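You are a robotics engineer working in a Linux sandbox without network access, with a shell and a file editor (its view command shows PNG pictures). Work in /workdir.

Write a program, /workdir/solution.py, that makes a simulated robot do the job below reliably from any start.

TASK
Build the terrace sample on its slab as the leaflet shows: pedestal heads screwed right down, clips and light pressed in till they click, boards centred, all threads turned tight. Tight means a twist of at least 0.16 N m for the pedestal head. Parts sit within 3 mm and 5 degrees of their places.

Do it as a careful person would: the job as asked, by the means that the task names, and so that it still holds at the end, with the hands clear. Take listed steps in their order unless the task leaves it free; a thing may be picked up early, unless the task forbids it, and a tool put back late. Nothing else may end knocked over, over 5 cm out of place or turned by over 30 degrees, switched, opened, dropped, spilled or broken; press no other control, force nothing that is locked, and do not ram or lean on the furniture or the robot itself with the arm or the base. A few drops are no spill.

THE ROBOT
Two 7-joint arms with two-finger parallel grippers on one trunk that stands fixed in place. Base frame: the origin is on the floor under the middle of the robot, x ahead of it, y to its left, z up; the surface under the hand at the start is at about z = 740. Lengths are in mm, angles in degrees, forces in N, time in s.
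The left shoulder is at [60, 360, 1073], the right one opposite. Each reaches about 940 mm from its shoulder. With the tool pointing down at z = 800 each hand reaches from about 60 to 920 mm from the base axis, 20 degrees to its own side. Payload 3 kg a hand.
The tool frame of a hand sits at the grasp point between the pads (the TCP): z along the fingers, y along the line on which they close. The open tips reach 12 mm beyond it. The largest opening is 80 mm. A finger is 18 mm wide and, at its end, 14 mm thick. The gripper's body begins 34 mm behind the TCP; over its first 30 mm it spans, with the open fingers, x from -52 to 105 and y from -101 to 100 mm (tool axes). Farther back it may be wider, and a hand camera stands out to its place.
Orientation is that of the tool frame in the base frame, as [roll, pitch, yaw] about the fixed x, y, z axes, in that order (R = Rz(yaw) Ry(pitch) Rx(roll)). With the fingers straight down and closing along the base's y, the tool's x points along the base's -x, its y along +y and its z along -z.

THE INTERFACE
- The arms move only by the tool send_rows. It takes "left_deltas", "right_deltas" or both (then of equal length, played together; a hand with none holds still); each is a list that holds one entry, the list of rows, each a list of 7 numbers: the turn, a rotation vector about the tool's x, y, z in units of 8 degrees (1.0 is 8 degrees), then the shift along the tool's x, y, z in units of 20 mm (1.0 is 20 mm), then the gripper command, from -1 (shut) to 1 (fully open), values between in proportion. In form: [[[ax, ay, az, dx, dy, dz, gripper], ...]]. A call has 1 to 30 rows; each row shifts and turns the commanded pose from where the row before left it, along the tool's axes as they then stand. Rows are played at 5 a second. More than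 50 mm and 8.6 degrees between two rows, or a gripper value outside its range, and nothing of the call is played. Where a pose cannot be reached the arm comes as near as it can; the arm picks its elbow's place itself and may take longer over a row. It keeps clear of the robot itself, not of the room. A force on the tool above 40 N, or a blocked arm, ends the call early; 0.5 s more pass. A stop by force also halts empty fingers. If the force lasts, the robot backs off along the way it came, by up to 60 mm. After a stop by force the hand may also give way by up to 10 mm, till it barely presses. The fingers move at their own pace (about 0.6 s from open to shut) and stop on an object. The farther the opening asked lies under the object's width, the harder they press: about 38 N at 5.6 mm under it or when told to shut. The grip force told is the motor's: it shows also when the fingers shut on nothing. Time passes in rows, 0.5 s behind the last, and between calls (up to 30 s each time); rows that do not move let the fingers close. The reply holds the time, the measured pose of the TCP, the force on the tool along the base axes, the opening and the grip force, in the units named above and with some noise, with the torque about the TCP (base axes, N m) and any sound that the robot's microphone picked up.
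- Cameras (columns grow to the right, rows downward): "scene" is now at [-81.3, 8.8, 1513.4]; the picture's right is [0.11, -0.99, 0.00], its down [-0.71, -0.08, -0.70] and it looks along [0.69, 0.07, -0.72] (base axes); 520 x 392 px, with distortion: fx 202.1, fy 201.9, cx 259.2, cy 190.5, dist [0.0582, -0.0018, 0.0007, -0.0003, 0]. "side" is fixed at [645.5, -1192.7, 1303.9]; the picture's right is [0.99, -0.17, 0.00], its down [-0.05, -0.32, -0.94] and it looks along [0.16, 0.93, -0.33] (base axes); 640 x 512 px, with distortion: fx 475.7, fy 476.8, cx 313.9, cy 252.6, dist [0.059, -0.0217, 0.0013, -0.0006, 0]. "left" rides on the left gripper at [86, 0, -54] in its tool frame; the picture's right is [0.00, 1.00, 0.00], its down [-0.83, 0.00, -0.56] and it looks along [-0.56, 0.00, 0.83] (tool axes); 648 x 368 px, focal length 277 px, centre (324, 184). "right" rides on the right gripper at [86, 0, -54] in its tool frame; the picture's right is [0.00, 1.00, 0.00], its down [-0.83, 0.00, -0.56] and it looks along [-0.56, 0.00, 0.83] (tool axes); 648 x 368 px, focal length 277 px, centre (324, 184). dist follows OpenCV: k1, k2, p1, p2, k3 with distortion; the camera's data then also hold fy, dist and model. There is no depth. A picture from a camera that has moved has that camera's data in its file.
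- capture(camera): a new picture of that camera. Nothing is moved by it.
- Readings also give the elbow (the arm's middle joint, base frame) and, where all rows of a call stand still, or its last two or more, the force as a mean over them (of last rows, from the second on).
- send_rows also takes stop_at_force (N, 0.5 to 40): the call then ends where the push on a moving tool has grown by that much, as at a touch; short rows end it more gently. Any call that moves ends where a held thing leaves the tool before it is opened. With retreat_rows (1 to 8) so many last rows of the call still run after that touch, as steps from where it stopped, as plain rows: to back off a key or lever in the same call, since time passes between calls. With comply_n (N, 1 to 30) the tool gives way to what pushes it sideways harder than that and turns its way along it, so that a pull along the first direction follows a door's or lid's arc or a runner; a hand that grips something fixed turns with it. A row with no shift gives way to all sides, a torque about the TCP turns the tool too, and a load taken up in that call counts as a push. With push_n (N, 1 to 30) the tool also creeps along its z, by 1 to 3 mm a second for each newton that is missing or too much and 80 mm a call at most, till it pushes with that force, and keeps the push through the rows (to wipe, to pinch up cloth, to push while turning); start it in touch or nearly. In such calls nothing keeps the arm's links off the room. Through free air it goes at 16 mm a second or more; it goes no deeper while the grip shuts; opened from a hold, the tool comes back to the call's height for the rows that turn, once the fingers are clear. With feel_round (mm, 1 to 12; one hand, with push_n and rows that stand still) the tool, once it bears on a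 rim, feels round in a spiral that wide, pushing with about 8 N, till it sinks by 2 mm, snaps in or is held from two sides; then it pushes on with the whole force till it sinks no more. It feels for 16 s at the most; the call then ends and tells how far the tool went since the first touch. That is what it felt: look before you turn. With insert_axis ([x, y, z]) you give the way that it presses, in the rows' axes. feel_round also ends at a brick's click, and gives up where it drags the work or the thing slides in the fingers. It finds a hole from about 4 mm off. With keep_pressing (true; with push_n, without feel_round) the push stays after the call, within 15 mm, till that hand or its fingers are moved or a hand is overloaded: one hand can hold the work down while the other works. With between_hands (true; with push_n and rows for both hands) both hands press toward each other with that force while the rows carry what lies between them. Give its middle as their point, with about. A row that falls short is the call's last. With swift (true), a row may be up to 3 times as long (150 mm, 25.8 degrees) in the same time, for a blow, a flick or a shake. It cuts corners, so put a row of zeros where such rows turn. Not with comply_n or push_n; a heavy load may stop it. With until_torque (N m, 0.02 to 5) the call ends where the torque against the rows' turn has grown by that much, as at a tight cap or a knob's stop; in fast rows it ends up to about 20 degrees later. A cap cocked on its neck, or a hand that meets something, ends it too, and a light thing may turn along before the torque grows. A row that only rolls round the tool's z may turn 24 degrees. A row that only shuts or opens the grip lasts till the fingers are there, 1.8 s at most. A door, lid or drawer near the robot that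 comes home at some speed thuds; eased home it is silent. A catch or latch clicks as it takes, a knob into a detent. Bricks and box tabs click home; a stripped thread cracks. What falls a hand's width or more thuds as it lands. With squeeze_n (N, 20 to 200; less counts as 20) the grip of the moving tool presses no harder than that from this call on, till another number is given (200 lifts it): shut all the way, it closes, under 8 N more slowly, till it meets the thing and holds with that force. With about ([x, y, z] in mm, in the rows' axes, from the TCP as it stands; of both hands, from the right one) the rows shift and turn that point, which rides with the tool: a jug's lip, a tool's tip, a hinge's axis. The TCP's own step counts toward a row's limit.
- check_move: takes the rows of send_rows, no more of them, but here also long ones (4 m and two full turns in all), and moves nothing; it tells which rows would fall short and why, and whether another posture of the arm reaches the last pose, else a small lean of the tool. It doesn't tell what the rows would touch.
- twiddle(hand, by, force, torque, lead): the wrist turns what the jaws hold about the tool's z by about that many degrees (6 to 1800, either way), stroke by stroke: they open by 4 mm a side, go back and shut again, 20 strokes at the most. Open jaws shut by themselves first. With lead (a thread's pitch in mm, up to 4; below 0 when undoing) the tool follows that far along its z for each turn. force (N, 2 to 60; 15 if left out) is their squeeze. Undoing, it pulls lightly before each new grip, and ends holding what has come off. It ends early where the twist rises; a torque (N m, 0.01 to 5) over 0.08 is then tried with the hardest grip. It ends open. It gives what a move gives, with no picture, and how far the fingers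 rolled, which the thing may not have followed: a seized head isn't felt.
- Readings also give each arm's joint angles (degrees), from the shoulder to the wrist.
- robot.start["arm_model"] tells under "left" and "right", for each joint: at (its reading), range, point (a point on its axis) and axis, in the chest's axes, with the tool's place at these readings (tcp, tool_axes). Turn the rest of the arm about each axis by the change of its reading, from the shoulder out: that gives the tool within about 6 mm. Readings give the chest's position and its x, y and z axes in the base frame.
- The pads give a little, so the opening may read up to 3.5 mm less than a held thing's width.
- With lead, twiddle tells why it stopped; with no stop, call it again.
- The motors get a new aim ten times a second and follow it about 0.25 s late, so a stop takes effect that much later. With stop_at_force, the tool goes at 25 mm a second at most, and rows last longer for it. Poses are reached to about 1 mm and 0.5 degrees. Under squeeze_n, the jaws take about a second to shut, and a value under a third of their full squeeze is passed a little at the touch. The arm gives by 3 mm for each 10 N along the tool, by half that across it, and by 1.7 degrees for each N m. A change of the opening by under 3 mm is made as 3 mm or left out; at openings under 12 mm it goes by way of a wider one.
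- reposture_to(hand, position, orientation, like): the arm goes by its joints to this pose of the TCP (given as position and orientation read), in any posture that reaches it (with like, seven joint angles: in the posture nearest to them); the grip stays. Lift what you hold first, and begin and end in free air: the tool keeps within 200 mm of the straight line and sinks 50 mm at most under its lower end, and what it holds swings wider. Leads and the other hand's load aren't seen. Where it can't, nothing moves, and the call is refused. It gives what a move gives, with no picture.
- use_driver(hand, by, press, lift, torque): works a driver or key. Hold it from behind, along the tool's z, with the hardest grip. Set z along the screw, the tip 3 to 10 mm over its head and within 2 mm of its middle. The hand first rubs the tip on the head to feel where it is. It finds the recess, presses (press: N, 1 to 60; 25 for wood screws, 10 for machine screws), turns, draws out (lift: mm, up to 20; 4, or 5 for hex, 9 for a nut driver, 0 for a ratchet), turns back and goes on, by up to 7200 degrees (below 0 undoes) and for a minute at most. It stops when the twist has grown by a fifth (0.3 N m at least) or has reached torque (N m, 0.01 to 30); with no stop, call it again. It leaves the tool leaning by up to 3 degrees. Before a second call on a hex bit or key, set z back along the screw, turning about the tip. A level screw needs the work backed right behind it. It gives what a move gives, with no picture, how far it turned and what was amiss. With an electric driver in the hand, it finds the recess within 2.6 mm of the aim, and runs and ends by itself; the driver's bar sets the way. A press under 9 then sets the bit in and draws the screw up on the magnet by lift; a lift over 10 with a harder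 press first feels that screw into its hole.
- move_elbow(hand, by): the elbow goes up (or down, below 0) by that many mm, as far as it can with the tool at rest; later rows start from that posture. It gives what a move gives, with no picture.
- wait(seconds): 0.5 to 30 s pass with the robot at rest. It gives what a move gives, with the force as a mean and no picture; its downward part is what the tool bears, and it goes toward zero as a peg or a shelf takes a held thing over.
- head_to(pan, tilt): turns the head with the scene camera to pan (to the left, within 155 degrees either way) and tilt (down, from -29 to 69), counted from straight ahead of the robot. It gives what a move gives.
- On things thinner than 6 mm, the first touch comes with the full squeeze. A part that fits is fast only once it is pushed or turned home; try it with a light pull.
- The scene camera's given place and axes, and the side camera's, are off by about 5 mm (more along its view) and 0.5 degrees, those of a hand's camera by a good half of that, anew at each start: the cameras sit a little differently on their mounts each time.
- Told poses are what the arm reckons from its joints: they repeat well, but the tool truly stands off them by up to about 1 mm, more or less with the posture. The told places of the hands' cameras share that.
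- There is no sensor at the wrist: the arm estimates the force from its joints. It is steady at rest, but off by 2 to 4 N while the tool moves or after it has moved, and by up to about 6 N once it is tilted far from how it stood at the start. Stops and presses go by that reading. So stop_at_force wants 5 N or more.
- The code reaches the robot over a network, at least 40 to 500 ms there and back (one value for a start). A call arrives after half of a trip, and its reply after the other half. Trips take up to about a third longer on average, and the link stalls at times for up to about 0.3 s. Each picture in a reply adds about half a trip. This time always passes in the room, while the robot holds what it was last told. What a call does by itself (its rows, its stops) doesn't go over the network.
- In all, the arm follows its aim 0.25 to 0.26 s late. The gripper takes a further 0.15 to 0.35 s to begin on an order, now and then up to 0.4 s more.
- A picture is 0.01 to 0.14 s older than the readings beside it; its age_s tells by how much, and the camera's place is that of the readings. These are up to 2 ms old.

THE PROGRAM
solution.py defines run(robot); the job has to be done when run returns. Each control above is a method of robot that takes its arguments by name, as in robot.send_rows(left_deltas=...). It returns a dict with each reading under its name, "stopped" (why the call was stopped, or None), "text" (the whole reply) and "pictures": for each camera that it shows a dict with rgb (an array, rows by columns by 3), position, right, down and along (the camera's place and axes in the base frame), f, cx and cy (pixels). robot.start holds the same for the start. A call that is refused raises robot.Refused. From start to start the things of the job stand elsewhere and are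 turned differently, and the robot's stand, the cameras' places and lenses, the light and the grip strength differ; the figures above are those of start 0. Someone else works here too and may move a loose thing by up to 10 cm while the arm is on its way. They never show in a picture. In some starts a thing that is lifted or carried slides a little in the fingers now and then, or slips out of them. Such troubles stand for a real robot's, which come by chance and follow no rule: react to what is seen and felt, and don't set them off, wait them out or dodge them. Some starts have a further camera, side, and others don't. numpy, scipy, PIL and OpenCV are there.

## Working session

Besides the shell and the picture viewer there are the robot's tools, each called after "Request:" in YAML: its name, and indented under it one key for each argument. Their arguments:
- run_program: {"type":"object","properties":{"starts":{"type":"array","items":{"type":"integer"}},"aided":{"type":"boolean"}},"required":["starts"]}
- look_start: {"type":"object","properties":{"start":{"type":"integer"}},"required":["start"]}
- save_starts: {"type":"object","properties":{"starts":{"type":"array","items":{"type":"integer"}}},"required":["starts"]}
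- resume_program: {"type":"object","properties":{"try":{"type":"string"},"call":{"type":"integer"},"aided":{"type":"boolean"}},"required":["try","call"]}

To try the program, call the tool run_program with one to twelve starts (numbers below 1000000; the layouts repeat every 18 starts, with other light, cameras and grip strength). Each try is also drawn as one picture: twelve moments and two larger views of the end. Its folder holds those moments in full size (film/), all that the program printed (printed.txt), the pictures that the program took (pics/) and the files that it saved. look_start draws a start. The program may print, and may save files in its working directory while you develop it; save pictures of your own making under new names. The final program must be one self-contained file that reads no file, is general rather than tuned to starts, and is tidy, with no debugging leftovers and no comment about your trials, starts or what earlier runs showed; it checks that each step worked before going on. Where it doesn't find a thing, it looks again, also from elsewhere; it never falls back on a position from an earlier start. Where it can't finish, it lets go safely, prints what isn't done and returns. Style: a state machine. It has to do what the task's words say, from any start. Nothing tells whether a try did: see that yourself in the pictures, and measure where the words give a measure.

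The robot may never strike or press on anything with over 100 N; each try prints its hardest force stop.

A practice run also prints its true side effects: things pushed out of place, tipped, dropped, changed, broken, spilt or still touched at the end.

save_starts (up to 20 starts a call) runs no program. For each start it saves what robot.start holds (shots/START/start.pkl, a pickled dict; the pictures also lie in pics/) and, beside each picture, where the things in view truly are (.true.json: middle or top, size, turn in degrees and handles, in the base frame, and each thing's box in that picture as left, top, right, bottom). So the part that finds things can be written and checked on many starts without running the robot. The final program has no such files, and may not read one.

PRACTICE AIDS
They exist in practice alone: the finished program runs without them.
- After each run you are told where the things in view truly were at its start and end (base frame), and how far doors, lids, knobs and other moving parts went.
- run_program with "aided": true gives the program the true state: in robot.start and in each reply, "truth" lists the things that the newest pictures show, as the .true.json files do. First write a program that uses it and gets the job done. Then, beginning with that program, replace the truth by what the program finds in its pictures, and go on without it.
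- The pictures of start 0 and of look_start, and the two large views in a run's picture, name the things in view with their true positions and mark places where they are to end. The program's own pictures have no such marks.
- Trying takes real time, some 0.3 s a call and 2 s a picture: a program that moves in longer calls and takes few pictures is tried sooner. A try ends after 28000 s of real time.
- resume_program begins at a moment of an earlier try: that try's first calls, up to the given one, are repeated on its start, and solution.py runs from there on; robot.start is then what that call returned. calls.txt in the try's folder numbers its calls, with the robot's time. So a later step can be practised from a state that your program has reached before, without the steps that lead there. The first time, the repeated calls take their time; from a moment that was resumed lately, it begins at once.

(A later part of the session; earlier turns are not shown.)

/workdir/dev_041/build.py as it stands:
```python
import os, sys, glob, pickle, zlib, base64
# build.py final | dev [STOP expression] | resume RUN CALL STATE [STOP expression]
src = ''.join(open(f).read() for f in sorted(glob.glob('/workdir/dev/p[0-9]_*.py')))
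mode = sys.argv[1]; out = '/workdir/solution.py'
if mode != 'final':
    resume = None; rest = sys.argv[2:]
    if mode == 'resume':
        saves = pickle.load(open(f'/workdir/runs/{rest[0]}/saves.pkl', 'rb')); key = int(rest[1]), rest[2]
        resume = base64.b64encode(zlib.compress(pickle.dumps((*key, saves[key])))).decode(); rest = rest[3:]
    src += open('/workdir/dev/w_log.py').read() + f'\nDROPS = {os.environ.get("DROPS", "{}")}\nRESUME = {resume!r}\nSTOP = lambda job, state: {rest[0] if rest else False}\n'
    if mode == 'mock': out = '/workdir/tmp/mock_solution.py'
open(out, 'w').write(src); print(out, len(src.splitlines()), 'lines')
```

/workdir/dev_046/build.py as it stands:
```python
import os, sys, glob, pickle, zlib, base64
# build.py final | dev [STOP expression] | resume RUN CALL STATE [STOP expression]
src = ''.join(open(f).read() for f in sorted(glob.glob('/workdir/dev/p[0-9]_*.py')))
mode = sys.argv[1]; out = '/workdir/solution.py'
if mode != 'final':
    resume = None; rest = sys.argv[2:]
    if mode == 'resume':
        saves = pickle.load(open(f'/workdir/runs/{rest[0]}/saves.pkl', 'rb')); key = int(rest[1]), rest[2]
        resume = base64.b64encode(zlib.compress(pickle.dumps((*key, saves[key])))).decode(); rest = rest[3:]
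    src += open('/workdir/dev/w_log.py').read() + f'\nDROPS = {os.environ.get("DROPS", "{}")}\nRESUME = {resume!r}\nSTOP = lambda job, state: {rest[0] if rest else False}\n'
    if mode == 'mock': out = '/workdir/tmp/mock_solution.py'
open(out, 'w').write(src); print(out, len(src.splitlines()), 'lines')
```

```bash
cd /workdir && sed -n 1,420p dev/p6_job.py
```

```text
# ---------------------------------------------------------------- the job

HOVER = 70.0            # how high over its place a part is held for a last look
CLEARANCE = 22.0        # between a travelling hand or its load and the things under it
HELD_FAST = 16.0        # N: a part that takes more to lift is caught on something
PRESS_LIMIT = 33.0      # N
PITCH, STROKE = 4.0, 250.0
TIGHT = 0.45            # N m: well over what is asked, as the reading is noisy
CENTRED = 1.1           # mm
PATIENCE = 14           # how often a state may be entered for one seat


class State(Enum):
    FIND_SLAB = auto()
    CALIBRATE = auto()
    SURVEY = auto()
    DRAW_SLAB = auto()
    CHOOSE = auto()
    SEARCH = auto()
    FIND_FALLEN = auto()
    DRAG = auto()
    SIGHT = auto()
    GRASP = auto()
    CARRY = auto()
    TURN_OVER = auto()
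    LOWER = auto()
    PRESS = auto()
    RELEASE = auto()
    SCREW = auto()
    PUSH = auto()
    CHECK = auto()
    RETURN_SLAB = auto()
    CENTRE = auto()
    RECOVER = auto()
    GIVE_UP = auto()
    PARK = auto()
    DONE = auto()


class Job:
    """The state machine. Each state is the method of its name, which returns the next state or raises Trouble."""

    def __init__(self, robot):
        self.link = Link(robot)
        self.arms = [Arm(self.link, side) for side in ("left", "right")]
        self.world = World()
        self.seats = leaflet_steps()
        self.stage = State.FIND_SLAB    # where to go on after a setback
        self.seat = self.plan = None    # the seat being filled, and how
        self.vacated = []               # (kind, place) of the parts taken so far
        self.lost = None                # the part that fell, where it was last known to be
        self.visits = Counter()         # of each state, for each seat
        self.shot = None                # the newest picture

    def run(self):
        state = State.FIND_SLAB
        while state is not State.DONE:
            state = self.step(state)

    def step(self, state):
        ending = state in (State.GIVE_UP, State.PARK)
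        self.visits[state, self.seat] += 1
        if self.visits[state, self.seat] > PATIENCE and not ending:
            return State.GIVE_UP
        try:
            return getattr(self, state.name.lower())()
        except Trouble as trouble:
            print(f"{state.name}: {trouble}")
            if ending:
                return State.PARK if state is State.GIVE_UP else State.DONE
            self.visits[State.RECOVER, self.seat] += trouble.weight - 1
            return State.RECOVER

    # ------------------------------------------------------------ moves and looks that several states share

    def parking(self, arm):
        return pose((450, 480 * arm.sign, 1000), DOWN)

    def travel(self, arm, goal, rest=0, land=True):
        """Bring a hand to a pose, over everything that lies between. If it isn't to land, it stays that high."""
        ceiling = self.world.ceiling(arm.aim[:3, 3], goal[:3, 3]) + CLEARANCE

        def lack(tool):
            lowest = lowest_point(tool, arm.opening)
            if arm.load:
                lowest = min(lowest, apply(tool @ arm.load.local, arm.load.kind.skin)[:, 2].min())
            return max(0.0, ceiling - lowest)

        ends = [shift(z=lack(tool)) @ tool for tool in (arm.aim, goal)]
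        dip = int(max(map(lack, arm.line(*ends, 45))))      # a leaning hand may reach lower while it turns
        arm.move(*(shift(z=dip) @ end for end in ends), *[goal] * land, rest=rest)

    def make_room_for(self, arm):
        for other in self.arms:
            if other is not arm and norm((other.aim - self.parking(other))[:3, 3]) > 10:
                self.travel(other, self.parking(other))

    def unwind(self, arm):
        """Bring an empty hand to where the upper arm stands upright, and take the plain posture there."""
        self.travel(arm, pose((560, 450 * arm.sign, 1000), DOWN))
        arm.unwind()

    def viewpoint(self, arm, point, distance, axes):
        """From where to look at a point: farther off if the hand has no room at that distance. None if from nowhere."""
        for further in range(0, 200, 25):
            tool = arm.view(point, distance + further, axes)
            if tool is None or self.world.room(tool, arm.opening, self.world.obstacles()) > 10:
                return tool
        return None

    def look(self, arm, point, distance, axes=None):
        tool = self.viewpoint(arm, point, distance, arm.facing(point) if axes is None else axes)
        if tool is None:
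            raise Trouble(f"the {arm.side} camera can't get a view of {np.round(point)}")
        self.make_room_for(arm)
        self.travel(arm, tool, rest=2)
        if abs(arm.read("joint angles")[2]) > WOUND_UP and not arm.load:
            self.unwind(arm)
            self.travel(arm, tool, rest=2)
        self.shot = arm.shoot()
        return self.shot

    def nearer_arm(self, point):
        return min(self.arms, key=lambda arm: norm(point - arm.shoulder))

    def overviews(self):
        """Pictures of the table, from several places and in several turns."""
        for x, y, distance, yaw in ((730, -270, 370, 90), (730, 370, 370, -90), (690, 40, 330, 30), (600, -230, 250, 0),
                                    (840, -290, 280, 60), (840, 380, 280, -60), (690, -470, 330, 0), (690, 90, 300, -100)):
            point = np.array([x, y, self.world.table])
            yield self.look(self.nearer_arm(point), point, distance, turn("z", yaw) @ DOWN)

    def look_round(self, point, distance):
        """Pictures of a point from three sides, or from those of them that the hand gets to."""
        arm = self.nearer_arm(point)
        views = [arm.facing(point, yaw * arm.sign) for yaw in (85, -5, -95)]
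        views = [axes for axes in views if self.viewpoint(arm, point, distance, axes) is not None]
        return [self.look(arm, point, distance, axes) for axes in views]

    def find_slab_again(self, arm):
        """Bring the slab's pose up to date from the newest picture, or else from a wider view."""
        if not self.world.track(self.shot) and not self.world.track(self.look(arm, self.world.slab.middle, 330)):
            raise Trouble("the slab can't be made out")

    def lose(self, part, how):
        """Note that a part has to be found anew, and return the trouble to raise."""
        part.pass_to(None)
        self.lost = part
        self.world.parts = [other for other in self.world.parts if other is not part]
        return Trouble(f"the {part.kind.name} {how}")

    def place_of(self, seat):
        return (seat.on.part if seat.on else self.world.slab).pose @ seat.local

    @property
    def goal(self):
        return self.place_of(self.seat) if self.plan.resting_place is None else self.plan.resting_place

    # ------------------------------------------------------------ getting ready

    def find_slab(self):
        first = [arm.shoot(self.link.robot.start["pictures"][arm.side]) for arm in self.arms]
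        for shot in itertools.chain(first, self.overviews()):
            for place in spot(shot, SLAB, TABLE_Z)[:2]:
                result = fit([shot], Part(SLAB, place), [], (8, 8, 0.5, 0, 0, 3))
                if result.good and result.count > 60:
                    self.world.slab = Part(SLAB, result.pose)
                    self.world.parts = [self.world.slab]
                    return State.CALIBRATE
        raise Trouble("the slab isn't to be seen")

    def calibrate(self):
        """Find how each camera truly sits on its hand, from three views of the slab."""
        slab = self.world.slab
        for arm, height_slack in zip(self.arms, (0.6, 0.3)):
            arm.mount = np.eye(4)
            shots = [self.look(arm, slab.middle, distance, arm.facing(slab.at, yaw * arm.sign, lean))
                     for yaw, lean, distance in ((60, 10, 230), (0, 15, 300), (-60, 0, 220))]
            result = fit(shots, slab, [], (8, 8, height_slack, 0, 0, 2), 12, mount_slack=(3, 3, 4, 0.6, 0.6, 0.6))
            if result.share < 0.65:
                raise Trouble("the views of the slab don't agree")
            slab.pose, arm.mount = result.pose, result.mount
        self.world.table, self.world.slab_home = slab.at[2], slab.pose
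        return State.SURVEY

    def survey(self):
        """Look over the table. Both joists are sought longest, as each has its own seat."""
        self.stage = State.SURVEY
        for number, shot in enumerate(self.overviews(), 1):
            self.world.scan(shot, *(LOOSE_KINDS if number <= 2 else self.missing_kinds()))
            if not any(kind is JOIST or number < 4 for kind in self.missing_kinds()):
                break
        return State.DRAW_SLAB

    def studs_in_reach(self, slab_place, spare):
        hold = HEAD.holds[0].tool(HEAD.opening)
        points = [(slab_place @ seat.local @ hold)[:3, 3] for seat in self.seats if seat.kind is HEAD]
        return all(max(arm.spare_reach(pose(point, arm.facing(point))) for arm in self.arms) > spare for point in points)

    def together(self, way, rows, **options):
        """Shift both hands alike. Tells whether the move was stopped."""
        shifts = [pose(np.multiply(way, row / rows)) for row in range(1, rows + 1)]
        deltas = {f"{arm.side}_deltas": arm.rows([step @ arm.aim for step in shifts]) for arm in self.arms}
        stopped = self.link.send(**deltas, **options)
        if stopped:
            for arm in self.arms:
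                arm.aim = arm.pose
        return bool(stopped)

    def draw_slab(self):
        """Draw the slab nearer by its two front pedestals, till an upright hand reaches every stud."""
        self.stage, slab = State.DRAW_SLAB, self.world.slab
        if self.studs_in_reach(slab.pose, 4):
            return State.CHOOSE
        pull = next((mm for mm in range(10, 130, 5) if self.studs_in_reach(shift(-mm) @ slab.pose, 10)), 130)
        for arm in self.arms:
            over = slab.pose @ flat(-88, 80 * arm.sign, 90, -90 * arm.sign) @ pose(axes=DOWN)
            arm.opening = 58
            self.travel(arm, shift(y=120 * arm.sign, z=30) @ over)
            arm.move(over, rest=1)
        if self.together((0, 0, -47), 8, stop_at_force=TOUCH + 3):
            raise Trouble("a finger met a pedestal")
        for arm in self.arms:
            arm.opening = 0
        self.together((0, 0, 0), 4, squeeze_n=200)
        held = all(abs(arm.width - 41.5) < 4 for arm in self.arms)
        if held:
            self.together((-pull, 0, 0), pull // 5)
            slab.pose = shift(-pull) @ slab.pose
        for arm in self.arms:
            arm.opening = 58
        self.together((0, 0, 0), 4)
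        self.together((0, 0, 60), 3)
        self.look(self.arms[1], slab.middle, 260)
        self.find_slab_again(self.arms[1])
        if not self.studs_in_reach(slab.pose, 4):
            raise Trouble("the slab didn't follow")
        return State.CHOOSE

    # ------------------------------------------------------------ fetching a part

    def choose(self):
        """Pick the next seat, and the part, hand and hold for it."""
        self.stage, self.plan = State.CHOOSE, None
        self.seat = next((seat for seat in self.seats if seat.part is None), None)
        if self.seat is None:
            return State.RETURN_SLAB
        parts, goal = self.candidates(), self.place_of(self.seat)
        if not parts:
            return State.SEARCH
        dropped = [part for part in parts if part is self.lost]
        self.plan = best_plan(self.world, self.arms, dropped, goal) or best_plan(self.world, self.arms, parts, goal)
        if self.plan is None and self.seat.kind is not JOIST:
            self.plan = self.relay_plan(parts, goal)
        hemmed_in = self.plan and len(self.plan.part.misses) >= 2 and self.plan.room(self.world) < 3
        return State.SIGHT if self.plan and not hemmed_in else State.DRAG

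    def candidates(self):
        """The parts that may fill the seat. A joist goes to the seat on its own side, which an upright hand reaches."""
        parts = sorted(self.world.loose(self.seat.kind), key=lambda part: norm(part.at - self.place_of(self.seat)[:3, 3]))
        return parts[:1] if self.seat.kind is JOIST else parts

    def resting_places(self, part):
        """Free places where a part can be put down: on the slab's middle, or where something was taken from."""
        kind, points = part.kind, self.world.obstacles(part)
        places = [self.world.slab.pose @ shift(z=SLAB_TOP)] if kind in (HEAD, PAD) else []
        places += [place for taken, place in self.vacated if taken is kind]
        for place in places:
            if not Part(kind, place).covers(points[points[:, 2] > place[2, 3] + 3], 4).any():
                yield place
        spots = [place[:3, 3] for _, place in self.vacated if place[2, 3] < self.world.table + 3 and tilt(place) < 1]
        spots = [spot for spot in spots if np.hypot(*(points - spot)[:, :2].T).min() > kind.size[0] + 20]
        slants = (0,) if kind.period else kind.tilts * part.fallen
        for slant, spot, yaw in itertools.product(slants, spots[:8], range(0, 360, 45)):
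            axes = turn("z", yaw) @ turn("y", slant)
            yield pose(spot - UP * (kind.skin @ axes[2]).min(), axes)

    def relay_plan(self, parts, goal):
        """Where a part can't be brought to its seat in one go: a plan to put it down where it can be taken better."""
        for part in parts:
            for place in self.resting_places(part):
                if best_plan(self.world, self.arms, [Part(part.kind, place)], goal):
                    plan = best_plan(self.world, self.arms, [part], place)
                    if plan:
                        plan.resting_place = place
                        return plan
        return None

    def search(self):
        world, kind = self.world, self.seat.kind
        for shot in self.overviews():
            world.review(shot, world.loose(*LOOSE_KINDS))
            world.scan(shot, *self.missing_kinds())
            if world.loose(kind):
                return State.CHOOSE
        self.lost = Part(kind, world.slab.pose)
        return State.FIND_FALLEN

    def find_fallen(self):
        """Look for a part in whatever way it lies: first where it was lost, then all over the table."""
        world, part = self.world, self.lost
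        for x, y in (part.middle[:2], (640, -230), (800, -270), (640, 60), (640, 370), (800, 390), (700, -450)):
            part.pose = flat(x, y, world.table)
            shots = self.look_round(part.middle, 310)
            for shot in shots[1:2]:
                world.track(shot)
                world.review(shot, world.loose(*LOOSE_KINDS))
            guesses = world.guesses(shots, part, 190)
            apart = [guess for index, guess in enumerate(guesses)
                     if all(norm(guess.middle - other.middle) > 45 for other in guesses[:index])]
            if any(self.make_out(part, guess) for guess in apart[:2]):
                break
        else:
            self.lost = None
            raise Trouble(f"no {part.kind.name} is to be seen", weight=5)
        miss = misplacement(part.kind, self.place_of(self.seat), part.pose)
        if self.plan and self.plan.part is part and not part.fallen and norm(miss[:2]) < 2.5:
            self.plan.resting_place = None
            part.pass_to(world.slab)
            return State.CHECK
        return State.CHOOSE

    def make_out(self, part, guess):
        """See from close by how a part lies that isn't among the known ones, and add it to them if it is there."""
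        place = self.world.stray(self.look_round(guess.middle, viewing_distance(part.kind)), guess)
        if place is not None:
            part.pose = place
            self.world.parts.append(part)
        return place is not None

    def missing_kinds(self):
        """The kinds of which fewer parts are known than the sample takes."""
        needed = [HOLDER] + [seat.kind for seat in self.seats]
        return [kind for kind in LOOSE_KINDS if sum(part.kind is kind for part in self.world.parts) < needed.count(kind)]

    def find_again(self, arm, part, axes=None):
        """Look closely at a loose part and its neighbours."""
        world, kind = self.world, part.kind
        if part.fallen:
            world.parts.remove(part)
            if not self.make_out(part, part):
                raise self.lose(part, "isn't where it was")
            self.make_room_for(arm)
            return
        if axes is None and kind.period:
            axes = min((part.pose[:3, :3] @ turn("z", angle) @ DOWN for angle in kind.turns),
                       key=lambda axes: abs(arm.swing(pose(part.at, axes))))
        shot = self.look(arm, part.middle, viewing_distance(kind), axes)
        near = [other for other in world.loose(*LOOSE_KINDS) if other is not part and norm(other.at - part.at) < 150]
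        world.review(shot, near)
        result = world.refit(shot, part, 12)
        part.pose = result.pose
        if not result.good:
            world.parts.remove(part)
        elif kind is BOARD:
            part.kind = world.board_kind(shot, part)
        world.scan(shot, *self.missing_kinds())
        if not result.good and result.share > 0.35 and not world.loose(kind):
            raise self.lose(part, "doesn't lie as it did")
        if not result.good or part.kind is not kind:
            raise Trouble(f"the {kind.name} isn't where it was")

    def way_out(self, arm, part):
        """Where to shift a part so that it can be grasped best; out to the side, where no free way is enough."""
        place, points = part.pose, self.world.obstacles(part)
        points = points[points[:, 2] > part.at[2] + 3]
        beside_slab = np.array([self.world.slab.at[0], 480 * arm.sign, part.at[2]])
        options = [(math.inf, 34 * unit(beside_slab - part.at))]
        for angle in range(0, 360, 45):
            way = turn("z", arm.bearing(part.at) + angle)[:, 0]
            for length in (20, 45, 70):
                part.pose = pose(length * way) @ place
                if part.covers(points, 1).any() or part.middle[0] < TABLE_X[0] + 55:
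                    break
                part.pose = pose((length - 9) * way) @ place
                plan = best_plan(self.world, self.arms, [part], self.place_of(self.seat))
                if plan:
                    options.append((plan.cost + length, length * way))
                    break
        part.pose = place
        return min(options, key=lambda option: option[0])[1]

    def drag(self):
        """Shift a part that can't be grasped where it lies, with the shut fingertips on its top."""
        world = self.world
        nearest = min(self.candidates(), key=lambda part: norm(part.at - self.nearer_arm(part.at).shoulder))
        part = self.plan.part if self.plan else nearest
        arm = self.nearer_arm(part.at)
        self.find_again(arm, part)
        before, way = part.at, self.way_out(arm, part)
        for ahead in (-7, 0, 7):
            top = pose(np.append(part.middle[:2], part.skin[:, 2].max()) + ahead * unit(way))
            plan = best_plan(world, [arm], [Part(TOUCH_POINT, top)], pose(way) @ top)
            if plan:
                break
        else:
            raise Trouble(f"the {part.kind.name} is out of reach")
        arm.opening = 0
        self.travel(arm, shift(z=13) @ plan.tool)
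        if arm.move(shift(z=min(-10, part.middle[2] - top[2, 3])) @ plan.tool, step=2, stop_at_force=TOUCH):
            arm.move(shift(z=-9) @ arm.aim, pose(way - 9 * UP) @ arm.aim, step=4)
        arm.move(shift(z=30) @ arm.aim, step=10)
        if part.fallen:
            raise self.lose(part, "had to be shifted")
        world.parts.remove(part)
        world.scan(self.look(arm, part.middle + way, 280), *self.missing_kinds())
        if any(norm(other.at - before) < 4 for other in world.loose(part.kind)):
            raise Trouble(f"the {part.kind.name} didn't follow the fingers")
        return State.CHOOSE

    def sight(self):
        """See from close by where the part lies now, and settle on the hold."""
        plan, kind = self.plan, self.plan.part.kind
        plan.arm.opening = kind.opening
        self.find_again(plan.arm, plan.part, plan.tool[:3, :3])
        better = best_plan(self.world, [plan.arm], [plan.part], self.goal)
        if better is None:
            raise Trouble(f"the fingers have no room at the {kind.name}")
```

```bash
cd /workdir && sed -n 421,800p dev/p6_job.py; cat dev/w_log.py
```

```text
        plan.hold, plan.turn = better.hold, better.turn
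        return State.GRASP

    def grasp(self):
        plan, arm, part = self.plan, self.plan.arm, self.plan.part
        part.misses.append(plan.hold)
        tool = plan.centred_tool(self.world)
        skin = apply(inverse(tool), part.skin)
        near = tool @ shift(z=skin[abs(skin[:, 0]) < 20, 2].min() - TIP - 10)
        self.travel(arm, near)
        if part.kind in BOARDS and len(part.misses) < 3 and not self.world.runs_through(arm.shoot(), part):
            raise Trouble(f"the {part.kind.name} has been moved")
        if arm.approach(near, tool, step=5) and norm(arm.pose[:3, 3] - tool[:3, 3]) > 2:
            if not part.kind.period and not part.fallen:
                tips = [(x, side * (arm.opening + FINGER) / 2, TIP) for x in (-12, 0, 12) for side in (-1, 1)]
                part.bumps.append(apply(arm.pose, tips))
            raise Trouble(f"a finger met something beside the {part.kind.name}")
        arm.grip(0)
        if abs(arm.width - (part.kind.stem if plan.by_stem else part.kind.width)) > 3.5:
            raise Trouble(f"the jaws didn't close on the {part.kind.name}")
        part.misses.pop()
        self.vacated.append((part.kind, part.pose))
        part.pose = part.pose @ spin("z", plan.turn)
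        part.pass_to(arm)
        part.local = shift(y=-apply(part.local, (0, 0, plan.hold.height + 7))[1]) @ part.local
        arm.load = part
        if arm.move(shift(z=20) @ arm.aim, step=5, stop_at_force=HELD_FAST):
            raise Trouble(f"the {part.kind.name} is caught")
        return State.CARRY

    # ------------------------------------------------------------ putting it in its place

    def best_placing(self, place):
        """How the load, as it now sits in the fingers, is best brought to a place: (cost, turn, rise)."""
        arm, part = self.plan.arm, self.plan.part
        return best_turn(self.world, arm, part.kind, place, inverse(part.local), self.world.obstacles(),
                         placing=True, leeway=5)

    def home_tool(self):
        """The tool's pose with its load at the goal, and how far over that the fingers have to stay."""
        arm, part = self.plan.arm, self.plan.part
        cost, angle, rise = self.best_placing(self.goal)
        if cost == math.inf:
            raise Trouble(f"the {arm.side} hand has no room at the {part.kind.name}'s place")
        self.plan.turn = angle
        return self.goal @ spin("z", angle) @ inverse(part.local), rise

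    def way_back(self):
        """Where the load can be set down again: where it came from, or else at another free place."""
        origin = self.vacated[-1][1]
        places = itertools.chain([origin], self.resting_places(self.plan.part))
        return next((place for place in places if self.best_placing(place)[0] < math.inf), origin)

    def carry(self):
        """Bring the part over its place, and see both of them in one picture."""
        world, arm, part = self.world, self.plan.arm, self.plan.part
        if self.plan.by_stem and self.plan.resting_place is None:
            return State.TURN_OVER
        tool, _ = self.home_tool()
        aside = np.zeros(3)
        if part.kind.period and self.plan.resting_place is None:
            across = self.goal[:3, 1]
            toward = arm.shoulder if part.kind is JOIST else apply(world.slab.pose, (-20, 0, 0))
            aside = 80 * across * np.sign(across @ (toward - self.goal[:3, 3]))
        hover = pose(aside + HOVER * UP) @ tool
        inward = (hover - arm.aim)[0, 3]
        if part.kind in BOARDS and inward > 20:     # away from the table's edge first
            self.travel(arm, shift(inward) @ arm.aim, land=False)
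        self.travel(arm, hover, rest=2)
        self.shot = arm.shoot()
        part.pose = world.fit_in_hand(self.shot, part)
        if part.kind in BOARDS and world.shows_groove(self.shot, part):
            return State.TURN_OVER
        if self.plan.resting_place is None:
            self.find_slab_again(arm)
            if self.seat.on:
                world.refine(self.shot, self.seat.on.part)
        return State.LOWER

    def turn_over(self):
        """Pass a part that is held upside down to the other hand, which takes it from the opposite side."""
        plan, giver, part = self.plan, self.plan.arm, self.plan.part
        kind, hold = part.kind, Hold(max(3, plan.hold.height))
        free = taker = next(arm for arm in self.arms if arm is not giver)
        self.unwind(taker)
        self.travel(giver, pose(self.world.slab.at + 250 * UP, turn("x", -90 * giver.sign) @ DOWN), rest=2)
        actual = part.pose if plan.by_stem else part.pose @ shift(z=kind.size[2]) @ spin("x", 180)
        actual = min((actual @ spin("z", angle) for angle in kind.turns), key=lambda place: place[:3, 0] @ giver.aim[:3, 0])
        taker.opening = min(80, kind.opening + 16)
        tool = actual @ hold.tool(taker.opening) @ shift(0 if plan.by_stem else 30 + part.local[0, 3])
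        try:
            self.travel(taker, tool @ shift(z=-70))
            if taker.approach(tool @ shift(z=-35), tool, step=5):
                raise Trouble(f"a finger met the {kind.name}")
            taker.grip(0)
            if abs(taker.width - kind.width) > 3.5:
                raise Trouble(f"the jaws didn't close on the {kind.name}")
            part.pass_to(taker)
            part.pose, taker.load, giver.load = actual, part, None
            plan.arm, plan.hold, plan.resting_place, free = taker, hold, None, giver
        finally:
            free.grip(80)
            free.move(free.aim @ shift(z=-70), step=18)
            self.make_room_for(plan.arm)
        return State.CARRY

    def lower(self):
        """Let the part down till it bears, wriggling it off any rim. After a setback, try a little to each side too."""
        arm, kind = self.plan.arm, self.plan.part.kind
        tool, rise = self.home_tool()
        seated = self.plan.resting_place is None
        deepest, enough = tool[2, 3] + rise - 3, tool[2, 3] + max(rise, seated * kind.rest) + 2
        self.link.snaps = 0
        arm.move(shift(z=kind.entry + 35) @ tool, step=30)
        for x, y in ((0, 0), (2.5, 0), (-2.5, 0), (0, 2.5), (0, -2.5))[:5 if self.plan.setbacks else 1]:
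            aimed = pose(tool[:3, :3] @ (x, y, 0) * (1, 1, 0)) @ tool
            arm.approach(shift(z=kind.entry + 8) @ aimed, shift(z=rise - 3) @ aimed, step=3)
            if seated and not self.link.snaps and arm.pose[2, 3] > enough:
                arm.wriggle()
                arm.move(shift(z=min(0, deepest - arm.aim[2, 3])) @ arm.aim, step=2.5, stop_at_force=TOUCH - 2)
            if self.link.snaps or arm.pose[2, 3] < enough:
                return State.PRESS if kind.stem and seated and not rise else State.RELEASE
            if arm.move(shift(z=kind.entry + 14) @ aimed, step=5, stop_at_force=HELD_FAST):
                break
        raise Trouble(f"the {kind.name} doesn't go into its place")

    def press_down(self, arm):
        """Press till a click. Under load the hand drifts away from its shoulder, so it is steered against that."""
        inward = -turn("z", arm.bearing(arm.pose[:3, 3]))[:, 0]
        for _ in range(12):
            force = arm.read("force") - arm.free_force
            if self.link.snaps or force[2] > PRESS_LIMIT:
                break
            arm.move(pose(2.5 * (0.15 * inward - UP) + 0.08 * force * (1, 1, 0)) @ arm.aim)
        arm.move(arm.pose, step=8)

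    def press(self):
        self.press_down(self.plan.arm)
        return State.RELEASE

    def release(self):
        """Ease the hand up a little, so that the fingertips don't scrape as they open, and let go."""
        arm, part = self.plan.arm, self.plan.part
        seated = self.plan.resting_place is None
        self.plan.fast = part.kind.stem > 0 and self.link.snaps > 0
        arm.move(shift(z=max(0.0, (arm.pose - arm.aim)[2, 3]) + 0.8) @ arm.aim)
        arm.load = None
        part.pass_to(self.world.slab if seated else None)
        arm.grip(part.kind.opening)
        if seated and part.kind is HEAD:
            return State.SCREW
        part.pose = self.goal @ spin("z", self.plan.turn)
        arm.move(arm.aim @ shift(z=-35), step=18)
        return State.CHECK if seated else State.CHOOSE

    def screw(self):
        """Turn the head down stroke by stroke, with a grip so light that it slips before the slab would turn."""
        arm, head = self.plan.arm, self.plan.part
        lowest = (self.goal @ HEAD.holds[0].tool(HEAD.opening))[:3, 3]
        height = max(0.0, head.at[2] - self.goal[2, 3])
        reach = {hand: hand.spare_reach(pose(lowest, hand.facing(lowest))) for hand in self.arms}
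        if reach[arm] < min(3, max(reach.values())):
            arm.move(arm.aim @ shift(z=-55), step=18)
            arm = self.plan.arm = max(reach, key=reach.get)
            self.make_room_for(arm)
        at_head = norm(arm.aim[:3, 3] - lowest - height * UP) < 15
        upright = pose(lowest + height * UP, turn("z", arm.angles(arm.aim)[0]) @ DOWN if at_head else arm.facing(lowest))
        arm.opening = HEAD.opening
        if not at_head:
            self.travel(arm, shift(z=60) @ upright)
            if arm.approach(shift(z=45) @ upright, upright, step=5):
                raise Trouble("a finger met the head")
        arm.move(upright)
        if tilt(arm.pose) < 177:
            raise Trouble("the hand doesn't stand upright over the head")
        first_yaw = arm.middle_yaw(lowest) + STROKE / 2
        for _ in range(9):
            arm.roll(arm.angles(arm.aim)[0] - first_yaw)
            arm.grip(0, squeeze=20)
            if abs(arm.width - HEAD.width) > 3.5:
                raise Trouble("the jaws didn't close on the head")
            stopped = arm.roll(STROKE, min(height, PITCH * STROKE / 360), until_torque=TIGHT)
            self.plan.fast = stopped and first_yaw - arm.angles(arm.pose)[0] < 30
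            height = max(0.0, arm.aim[2, 3] - lowest[2])
            arm.grip(HEAD.opening)
            if self.plan.fast:
                head.pose = self.goal
                arm.move(shift(z=55) @ arm.aim, step=18)
                return State.CHECK
        raise Trouble("the head doesn't get tight")

    def push(self):
        """Press home, with the shut fingertips, a part that sits in its hole but wasn't heard to click."""
        arm, part = self.plan.arm, self.plan.part
        top = Part(TOUCH_POINT, pose(self.goal[:3, 3] + part.kind.size[2] * UP))
        plan = best_plan(self.world, [arm], [top], top.pose)
        if plan is None:
            raise Trouble(f"the {part.kind.name} is out of reach")
        arm.opening, self.link.snaps = 0, 0
        self.travel(arm, shift(z=35) @ plan.tool)
        met = arm.approach(shift(z=15) @ plan.tool, shift(z=-8) @ plan.tool, step=3)
        if met:
            self.press_down(arm)
        self.plan.fast = met and (self.link.snaps > 0 or arm.pose[2, 3] < plan.tool[2, 3] + 0.5)
        arm.move(shift(z=35) @ arm.aim, step=18)
        arm.opening, part.pose = part.kind.opening, self.goal
        if not self.plan.fast:
            raise self.lose(part, "doesn't go home")
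        return State.CHECK

    def check(self):
        """See that the part sits where it belongs; if it doesn't seem to, look from another side as well."""
        world, arm, part = self.world, self.plan.arm, self.plan.part
        kind = part.kind
        for aside in (0, 50):
            place = slid_toward(kind, self.goal, part.pose)
            axes = arm.aim[:3, :3] if kind.period and not aside else arm.facing(place[:3, 3], aside * arm.sign)
            self.look(arm, apply(place, (0, 0, kind.size[2] / 2)), viewing_distance(kind), axes)
            self.find_slab_again(arm)
            place = slid_toward(kind, self.goal, part.pose) @ spin("z", self.plan.turn)
            result = world.find_over(self.shot, part, place)
            miss = misplacement(kind, place, result.pose)
            if result.good and norm(miss) < 2.3:
                break
        part.pose = result.pose
        if not result.good:
            raise self.lose(part, "isn't at its place")
        if norm(miss[:2]) < 2.5 and (kind is HEAD or kind.stem) and (miss[2] > 4 or not self.plan.fast):
            return State.SCREW if kind is HEAD else State.PUSH
        if norm(miss) > 2.3 and not self.plan.fast:
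            part.pass_to(None)
            raise Trouble(f"the {kind.name} doesn't sit in its place")
        part.pose, self.seat.part = slid_toward(kind, place, result.pose), part
        self.lost = None
        world.refine(self.shot, part)
        if kind in BOARDS:
            self.centre_board(self.seat)
        return State.CHOOSE

    def centre_board(self, seat):
        """Push a board along its clips till both ends stand out alike."""
        world, board = self.world, seat.part
        for attempt in range(4):
            result = fit([self.shot], board, world.parts, (5, 1, 0.3, 0, 0, 0.7), 10, riders=self.riders(seat))
            if not result.good:
                self.look_at_sample(self.arms[attempt % 2])
                continue
            self.shift_with_riders(seat, result.pose)
            place = self.place_of(seat)
            off = (inverse(place) @ board.pose)[0, 3]
            if abs(off) < CENTRED + 0.2 * attempt:
                return
            outward = place[:3, 0] * np.sign(off)
            end = place[:3, 3] + outward * (BOARD.size[0] + 9) + 20 * UP
            arm = self.nearer_arm(end)
            tool = pose(end, turn("z", heading(outward) + 180) @ DOWN)
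            self.make_room_for(arm)
            arm.opening = 0
            beside = pose(outward * (abs(off) + 6)) @ tool
            self.travel(arm, shift(z=25) @ beside)
            if arm.move(beside, step=5, stop_at_force=TOUCH):
                raise Trouble(f"a finger met the {board.kind.name}")
            arm.move(pose(2 * outward) @ tool, step=1.5, rest=1)
            arm.move(pose(outward * (outward @ (tool - arm.pose)[:3, 3])) @ arm.aim, step=1, rest=1)
            arm.move(beside, shift(z=40) @ beside, step=15)
            self.shift_with_riders(seat, pose(-abs(off) * outward) @ board.pose)
            arm.opening = BOARD.opening
            self.look_at_sample(arm)
        raise Trouble(f"the {board.kind.name} isn't centred")

    def look_at_sample(self, arm):
        """A picture that shows the ends of the boards together with the label and the front pedestals."""
        self.look(arm, self.world.slab.at + 40 * UP, 320)
        self.find_slab_again(arm)

    def riders(self, seat):
        return [other.part for other in self.seats if other.on is seat and other.part]

    def shift_with_riders(self, seat, place):
        change = place @ inverse(seat.part.pose)
        for part in (seat.part, *self.riders(seat)):
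            part.pose = change @ part.pose

    # ------------------------------------------------------------ finishing

    def return_slab(self):
        """Push the slab back to about where it stood."""
        self.stage, slab = State.RETURN_SLAB, self.world.slab
        way = (inverse(slab.pose) @ self.world.slab_home)[0, 3]
        if way < 30:
            return State.CENTRE
        arm = self.nearer_arm(slab.at)
        self.make_room_for(arm)
        behind = slab.pose @ pose((-SLAB.size[0] - 17, 0, 21.5), turn("y", -12) @ DOWN)
        ahead = slab.pose[:3, 0]
        arm.opening = 80
        self.travel(arm, pose(35 * UP - 25 * ahead) @ behind)
        if arm.move(behind, step=5, stop_at_force=TOUCH):
            raise Trouble("a finger met the slab")
        arm.move(pose((way - 5) * ahead) @ behind, step=3)
        arm.move(pose(15 * UP - 25 * ahead) @ arm.aim, step=10)
        slab.pose = pose((way - 15) * ahead) @ slab.pose
        self.look_at_sample(arm)
        if norm(slab.at - self.world.slab_home[:3, 3]) > 35:
            raise Trouble("the slab didn't go back")
        return State.CENTRE

    def centre(self):
        """A last look at the boards, which pressing in the light or pushing the slab may have shifted."""
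        self.stage = State.CENTRE
        self.look_at_sample(self.nearer_arm(self.world.slab.at))
        for seat in self.seats:
            if seat.kind in BOARDS:
                self.centre_board(seat)
        return State.PARK

    def may_have_clicked(self, part):
        """Whether a held part is so far in its hole that it could lift what it sits in."""
        off = part.at - self.place_of(self.seat)[:3, 3]
        return part.kind.stem and norm(off) < 15 and (self.link.snaps > 0 or off[2] < part.kind.rest + 2)

    def recover(self):
        """Get the hands free after a setback, and take up the step again."""
        self.link.call("wait", seconds=1)
        for arm in self.arms:
            arm.aim = arm.pose
            if arm.holds_load:
                if self.may_have_clicked(arm.load):
                    return State.RELEASE
                if not arm.move(shift(z=30) @ arm.aim, step=5, stop_at_force=HELD_FAST):
                    self.plan.setbacks += 1
                    if self.plan.setbacks >= 2:
                        self.plan.resting_place = self.way_back()
                        arm.load.misses.append(self.plan.hold)
                    return State.CARRY
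                if norm(arm.load.at - self.goal[:3, 3]) < 15:
                    return State.RELEASE
                arm.load.pass_to(None)
            elif arm.load:
                self.lose(arm.load, "fell")
            arm.load = None
            if arm.width > 5 and arm.opening < arm.width - 2:
                arm.grip(min(80, arm.width + 10))
            if arm.aim[2, 3] < self.world.table + 170:
                arm.move(arm.aim @ shift(z=-50), step=15)
        if self.lost and self.lost not in self.world.parts:
            return State.FIND_FALLEN
        unchecked = self.plan and self.plan.part.bearer is self.world.slab and self.seat.part is None
        return State.CHECK if unchecked else self.stage

    def give_up(self):
        """Tell what is left undone, and bring what is held back over the place that it came from."""
        left = [seat.kind.name for seat in self.seats if seat.part is None]
        print("Not done:", ", ".join(left) or "putting the slab back and the last centring of the boards")
        for arm in self.arms:
            arm.aim = arm.pose
            free = arm.holds_load and not self.may_have_clicked(arm.load)
            if free and not arm.move(shift(z=30) @ arm.aim, step=5, stop_at_force=HELD_FAST):
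                self.plan.resting_place = self.way_back()
                self.travel(arm, shift(z=25) @ self.home_tool()[0])
        return State.PARK

    def park(self):
        """Set down what is still held, and take the hands away."""
        for arm in self.arms:
            if arm.holds_load:
                arm.move(shift(z=self.world.table - 3 - arm.load.skin[:, 2].min()) @ arm.aim, step=4, stop_at_force=TOUCH)
            arm.load = None
            if arm.opening < arm.width - 2:
                arm.grip(min(80, arm.width + 10))
            self.travel(arm, self.parking(arm))
        return State.DONE


def viewing_distance(kind):
    return 260 if kind.period else 155


def run(robot):
    Job(robot).run()


# ================= dev wrapper =================
import sys, io, pickle, time, traceback, base64, zlib, os
np.set_printoptions(precision=1, suppress=True, linewidth=220)
KINDS = {k.name: k for k in (SLAB, BORE, *LOOSE_KINDS)}
TRUE_NAME = {'slab': 'pedestal slab', 'head': 'pedestal head', 'pad': 'joist pad', 'joist': 'aluminium joist', 'clip': 'board clip',
             'board': 'reeded teak', 'drilled board': 'drilled teak', 'light': 'light', 'holder': 'holder'}
DEV = dict(calls=0, truth=[], shots=0, state=None, job=None, rec=[])


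class Spy:
    def __init__(self, robot):
        self._r = robot; self.start = robot.start; self.Refused = robot.Refused

    def send_rows(self, **k):
        DEV['calls'] += 1
        job = DEV['job']; key = job.seats.index(job.seat) if job and job.seat else None
        if DEV['state'] == 'CARRY' and DROPS.get(key) and DROPS[key][0] > 1: DROPS[key][0] -= 1
        elif DEV['state'] == 'CARRY' and DROPS.get(key):
            side = next(n for n in k if n.endswith('deltas')); rows = k[side][0]; n = max(2, min(len(rows), round(DROPS[key].pop(0) * len(rows))))
            rows = [row[:6] + [min(1, job.plan.part.kind.opening / 40 - 0.9) if i >= n - 3 else row[6]] for i, row in enumerate(rows[:n])]
            r = self._r.send_rows(**{side: [rows]}); DEV['calls'] += 1
            r = self._r.send_rows(**{side: [[[0, 0, 0, 0, 0, 0, -1]] * 4]}); r['stopped'] = 'practice drop'
            print('    ! practice drop at', r[side[:-6] + 'position']); return r
        r = self._r.send_rows(**k)
        extra = [l[:110] for l in r['text'].split('\n') if not l.startswith(('left_', 'right_', 'chest', 'head p', 'clock', 'left joints', 'right joints', 'stops so far'))]
        for side in ('left', 'right'):
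            if side + '_deltas' in k:
                LOG2.write(f"  {DEV['calls']} {DEV['state']} t{r['clock']} {side[0]} n{len(k[side+'_deltas'][0])} {r[side+'_position']} {r[side+'_orientation']} F{r[side+'_force']} Tz{r[side+'_wrist_torque'][2]} w{r[side+'_width']} J{[round(a) for a in r[side+'_joint angles']]} {extra or ''}\n")
        if extra and not all('asked' in e or 'snap' in e for e in extra): print('    !', DEV['calls'], extra)
        return r

    def wait(self, **k):
        DEV['calls'] += 1
        return self._r.wait(**k)

    def _other(self, name, k):
        DEV['calls'] += 1
        try: r = getattr(self._r, name)(**k)
        except self.Refused as e: print('    !', name, 'refused', str(e)[:150]); raise
        h = k['hand']; print('    ~', DEV['calls'], name, r[h + '_position'], [round(a) for a in r[h + '_joint angles']], r['stopped'] or '')
        return r

    def move_elbow(self, **k): return self._other('move_elbow', k)

    def reposture_to(self, **k): return self._other('reposture_to', k)

    def capture(self, camera):
        DEV['calls'] += 1
        r = self._r.capture(camera=camera)
        DEV['truth'] = r.get('truth', [])
        job = DEV['job']; pic = dict(r['pictures'][camera]); pic['rgb'] = cv2.imencode('.png', pic['rgb'])[1].tobytes()
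        arm = job.arms[camera == 'right']
        DEV['rec'].append(dict(call=DEV['calls'], state=DEV['state'], side=camera, pic=pic, truth=DEV['truth'], mount=arm.mount, width=arm.width, tool=arm.pose,
                               seat=job.seats.index(job.seat) if job.seat else None, table=job.world.table,
                               part=job.world.parts.index(job.plan.part) if job.plan and job.plan.part in job.world.parts else None,
                               parts=[(p.kind.name, p.pose, 'arm' if isinstance(p.bearer, Arm) else 'slab' if p.bearer else None) for p in job.world.parts]))
        return r


def versus(part):
    c = [t for t in DEV['truth'] if TRUE_NAME[part.kind.name] in t['name'] and ('holder' in t['name']) == (part.kind is HOLDER)]
    if not c: return f'{part.kind.name} {part.at} (no truth)'
    s = part.skin; mid = (s.max(0) + s.min(0)) / 2
    t = min(c, key=lambda t: norm(t['centre'] - mid))
    yaw = f" dyaw {wrap(heading(part.pose[:, 0]) - t['yaw'], 90):.1f}" if part.kind.period else ''
    return f"{part.kind.name} {part.at} err {mid - t['centre']}{yaw} tilt {tilt(part.pose):.1f}/{t['tilt']}"


class Saver(pickle.Pickler):
    def persistent_id(self, o):
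        if isinstance(o, Kind): return ('kind', o.name)
        if isinstance(o, Link): return ('link', '')
        if isinstance(o, Shot): return ('none', '')
        if isinstance(o, State): return ('state', o.name)
        if isinstance(o, type) and o.__name__ in ('Arm', 'World', 'Part', 'Seat', 'Plan', 'Hold', 'CrossHold', 'StemHold'): return ('class', o.__name__)


def save_job(job):
    f = io.BytesIO(); Saver(f).dump({k: v for k, v in job.__dict__.items()}); return f.getvalue()


def load_job(job, data):
    class Loader(pickle.Unpickler):
        def persistent_load(self, pid):
            return {'kind': lambda n: KINDS[n], 'link': lambda n: job.link, 'none': lambda n: None, 'state': lambda n: State[n], 'class': lambda n: globals()[n]}[pid[0]](pid[1])
    job.__dict__.update(Loader(io.BytesIO(data)).load())


_fit = fit
def fit(shots, part, others, slack, *a, **k):
    r = _fit(shots, part, others, slack, *a, **k)
    d = inverse(part.pose) @ r.pose
    LOG2.write(f"      fit {part.kind.name} at {part.at} moved {d[:3, 3]} {rotation_vector(d[:3, :3])} {r.count}/{r.expected}={r.share:.2f} L{r.lengthwise:.2f}\n")
    return r


def run(robot):
    global LOG2
    out = sys.stdout; sys.stdout = open('log.txt', 'w', buffering=1); LOG2 = open('log2.txt', 'w', buffering=1)
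    saves = {}
    try:
        state = State.FIND_SLAB
        if RESUME:
            DEV['calls'], name, data = pickle.loads(zlib.decompress(base64.b64decode(RESUME)))
            job = Job.__new__(Job); job.lost = None; job.visits = Counter(); job.link = Link(Spy(robot)); load_job(job, data); job.world.slab_home = job.__dict__.get('slab_home', getattr(job.world, 'slab_home', None)); state = State[DROPS.get('state', name)]
        else:
            job = Job(Spy(robot))
        DEV['job'] = job
        while state is not State.DONE:
            DEV['state'] = state.name; c0 = time.process_time()
            saves[DEV['calls'], state.name] = save_job(job)
            if STOP(job, state): break
            LOG2.write(f'{state.name}\n'); n = DEV['calls']; shots = len(DEV['rec'])
            new = job.step(state)
            line = f"[{n}] t{job.link.reading['clock']:.0f} {state.name}>{new.name} cpu{time.process_time() - c0:.1f}"
            p = job.plan
            if state is State.CHOOSE and p: line += f" seat{job.seats.index(job.seat)} {p.arm.side} {p.part.kind.name} {p.part.at} {p.hold} turn {p.turn} cost {p.cost:.0f} {f'RELAY {p.resting_place[:3, 3]} {tilt(p.resting_place):.0f}' if p.resting_place is not None else ''}"
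            elif len(DEV['rec']) > shots:
                if state is State.FIND_FALLEN and job.lost: line += ' ' + versus(job.lost)
                elif p and state not in (State.SEARCH, State.DRAG): line += ' ' + versus(p.part)
                if p and p.arm.load: line += f' inhand {p.part.local[:3, 3]} {rotation_vector((p.part.local @ pose(axes=DOWN))[:3, :3])}'
                if job.world.slab and state is not State.SIGHT: line += ' | ' + versus(job.world.slab)
            if state in (State.LOWER, State.PRESS) and p and p.arm.load: line += f" off {p.part.at - job.goal[:3, 3]} F{p.arm.read('force')}"
            if state is State.GRASP: line += f' w{p.arm.width}'
            if state is State.CALIBRATE: line += ''.join(f' {a.side} {a.mount[:3, 3]} {np.round(rotation_vector(a.mount[:3, :3]) * 10)}' for a in job.arms)
            if state in (State.SURVEY, State.SEARCH): line += ' ' + ' '.join(f'{q.kind.name}{np.int32(q.at)}' for q in job.world.parts if q.bearer is None)
            if state not in (State.RELEASE,): print(line)
            state = new
    except Exception:
        traceback.print_exc(file=sys.stdout)
    finally:
        sys.stdout.close(); sys.stdout = out; LOG2.close()
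        pickle.dump(DEV['rec'], open('shots.pkl', 'wb')); pickle.dump(saves, open('saves.pkl', 'wb'))
        lines = open('log.txt').read().splitlines()
        print(len(lines), 'log lines; last:', lines[-1][:150]); print('\n'.join(l[:120] for l in lines if l[:1].isupper())[:600])


Part.bumps = ()
_groove = World.shows_groove
def _shows(self, shot, board):
    seen = _groove(self, shot, board)
    if DROPS.get('flip', 0) > 0 and not seen and board not in DEV.setdefault('flipped', []):
        DROPS['flip'] -= 1; DEV['flipped'].append(board); print('    ! practice flip'); return True
    job = DEV['job']
    if DROPS.get('lay') and seen and board in DEV.get('flipped', []) and board not in DEV.setdefault('laid', []):
        DEV['laid'].append(board); job.plan.resting_place = job.way_back(); job.lost = board; print('    ! practice lay'); raise Trouble('practice lay')
    if seen and board not in DEV.setdefault('flipped', []): DEV['flipped'].append(board); DEV.setdefault('laid', []).append(board)
    return seen
World.shows_groove = _shows
```

```bash
cd /workdir && DROPS="{19:[0.4]}" python3 dev/build.py resume 047_start260 541 CHOOSE && cat dev/ls.sh dev/l2.sh dev/caps.sh && ls runs | tail -8 && tail -22 runs/047_start260/log.txt | cut -c1-200
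```

```text
/workdir/solution.py 2061 lines
#!/bin/bash
# ls.sh RUN: the whole log, short
sed -E 's/ cpu[0-9.]+//; s/\| slab.*//; s/(Cross)?Hold\(height=([0-9.-]{1,4})[0-9]*, roll=([0-9.-]+), pitch=([0-9.-]+)[^)]*\)/H\2,\3,\4/; s/  +/ /g; s/stopped in row/row/; s/the commanded pose.*//; s/ t[0-9]+ / /; s/\[ /[/g' /workdir/runs/$1/log.txt | grep -vE ">RECOVER *$|^\[[0-9]+\] (RECOVER>|GRASP>CARRY|SCREW>CHECK|LOWER>RELEASE|CARRY>LOWER|PRESS>REL)" | cut -c1-150
#!/bin/bash
# l2.sh RUN from to [fits]
awk -v a=$2 -v b=$3 -v f=${4:-0} '/^  [0-9]/{p=($1>=a&&$1<=b)} p&&(f||!/ fit /)&&!/^[A-Z]/{print}' /workdir/runs/$1/log2.txt | sed -E 's/  +/ /g; s/stopped in row/row/; s/\([a-z]+ hand\): the force on the tool changed.*/TOUCH/; s/; the commanded pose.*//' | cut -c1-170
#!/bin/bash
# caps.sh RUN scale cols n1 n2 ... : montage of the n-th captures
run=$1; sc=$2; cols=$3; shift 3
files=($(ls /workdir/runs/$run/pics/*.png | grep -v /000_ | sort -t/ -k6 -n))
sel=(); for n in "$@"; do sel+=(${files[$((n-1))]}); done
python3 /workdir/dev/mont.py /workdir/tmp/v.png $sc $cols "${sel[@]}"
046_start263
046_start264
047_start258
047_start260
047_start263
048_start263
049_start263
050_start260
[496] t873 SIGHT>GRASP cpu0.1 board [679.3 364.3 740.2] err [-0.7 -0.7  0.6] dyaw -0.1 tilt 0.0/0
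[498] t881 GRASP>CARRY cpu0.1 board [679.6 364.3 760.4] err [-0.4 -0.7 20.8] dyaw -0.2 tilt 0.0/0 inhand [-0.5 -0.  19.7] [ 0.1 -0.1  0.1] | slab [679.4  75.7 740.2] err [-1.6 -0.3  0.7] dyaw -0.3 til
[504] t884 CARRY>LOWER cpu0.1 board [694.7  74.8 904.7] err [-0.4 -1.2 -0.9] dyaw -0.2 tilt 0.2/0 inhand [-0.5  0.3 20.1] [ 0.2 -0.  -0. ] | slab [680.   75.4 740. ] err [-1.  -0.6  0.5] dyaw -0.3 til
[506] t890 LOWER>RELEASE cpu0.0 off [ 0.2 -0.1 -1. ] F[-0.5  2.   3.1]
[512] t895 CHECK>CHOOSE cpu0.2 board [613.4  80.6 835.5] err [-1.6 -0.4 -0.1] dyaw -0.4 tilt 0.0/0 | slab [679.9  75.5 739.8] err [-1.1 -0.5  0.3] dyaw -0.2 tilt 0.0/0
[514] t895 CHOOSE>SIGHT cpu0.0 seat18 left drilled board [760.  361.7 740.2] Hold(height=13, roll=0.0, pitch=0.0, cost=3, depth=5.0) turn 0 cost 17 
[514] t898 SIGHT>GRASP cpu0.1 drilled board [760.  361.8 740.1] err [-1.  -1.2  0.5] dyaw 0.0 tilt 0.0/0
[516] t906 GRASP>CARRY cpu0.1 drilled board [760.6 362.3 760.3] err [-0.5 -0.7 20.7] dyaw 0.0 tilt 0.1/0 inhand [-0.1 -0.  24.2] [ 0.1 -0.1  0.1] | slab [679.9  75.5 739.8] err [-1.1 -0.5  0.3] dyaw -
[522] t910 CARRY>LOWER cpu0.2 drilled board [600.7  80.7 904.3] err [-0.3 -1.3 -0.3] dyaw 0.0 tilt 0.2/0 inhand [-1.1  0.1 24.3] [0.2 0.1 0.1] | slab [680.3  75.4 739.5] err [-0.7 -0.6 -0. ] dyaw 0.0 
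[524] t915 LOWER>RELEASE cpu0.0 off [0.3 0.6 8.9] F[ 1.2 -0.1  1. ]
[530] t938 CHECK>CHOOSE cpu2.3 drilled board [680.1  75.6 835.1] err [-0.9 -0.4 -0.4] dyaw 0.1 tilt 0.0/0 | slab [680.1  75.3 739.9] err [-0.9 -0.7  0.4] dyaw -0.3 tilt 0.0/0
[541] t938 CHOOSE>SIGHT cpu0.0 seat19 right light [ 602.  -270.3  752.5] Hold(height=2, roll=0, pitch=0, cost=0, depth=5.0) turn 30 cost 0 
[541] t945 SIGHT>GRASP cpu0.1 light [ 601.7 -270.   752.5] (no truth)
[544] t952 GRASP>CARRY cpu0.0 w30.6
[549] t960 CARRY>LOWER cpu2.1 light [600.5  19.4 969.5] (no truth) inhand [-2.2 -0.1 15.5] [ 0.1  0.4 -0.6] | slab [681.   77.  740.2] err [-0.   1.   0.7] dyaw 0.0 tilt 0.0/0
[553] t966 LOWER>PRESS cpu0.0 off [0.3 0.4 0.9] F[1. 0. 1.]
[556] t971 PRESS>RELEASE cpu0.0 off [ 0.4 -0.6 -0.2] F[ 1.1 -0.9  1.1]
[565] t976 CHECK>CHOOSE cpu0.1 light [680.3  74.9 856.4] (no truth) | slab [680.   75.1 740.4] err [-1.  -0.9  0.9] dyaw -0.6 tilt 0.0/0
[567] t976 CHOOSE>RETURN_SLAB cpu0.0
[567] t994 RETURN_SLAB>CENTRE cpu0.1 | slab [707.1  72.9 740. ] err [-0.9 -1.1  0.5] dyaw 0.3 tilt 0.0/0
[574] t1038 CENTRE>PARK cpu0.5 | slab [708.   74.9 740.2] err [-0.   0.9  0.7] dyaw 0.7 tilt 0.0/0
[598] t1041 PARK>DONE cpu0.0
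```

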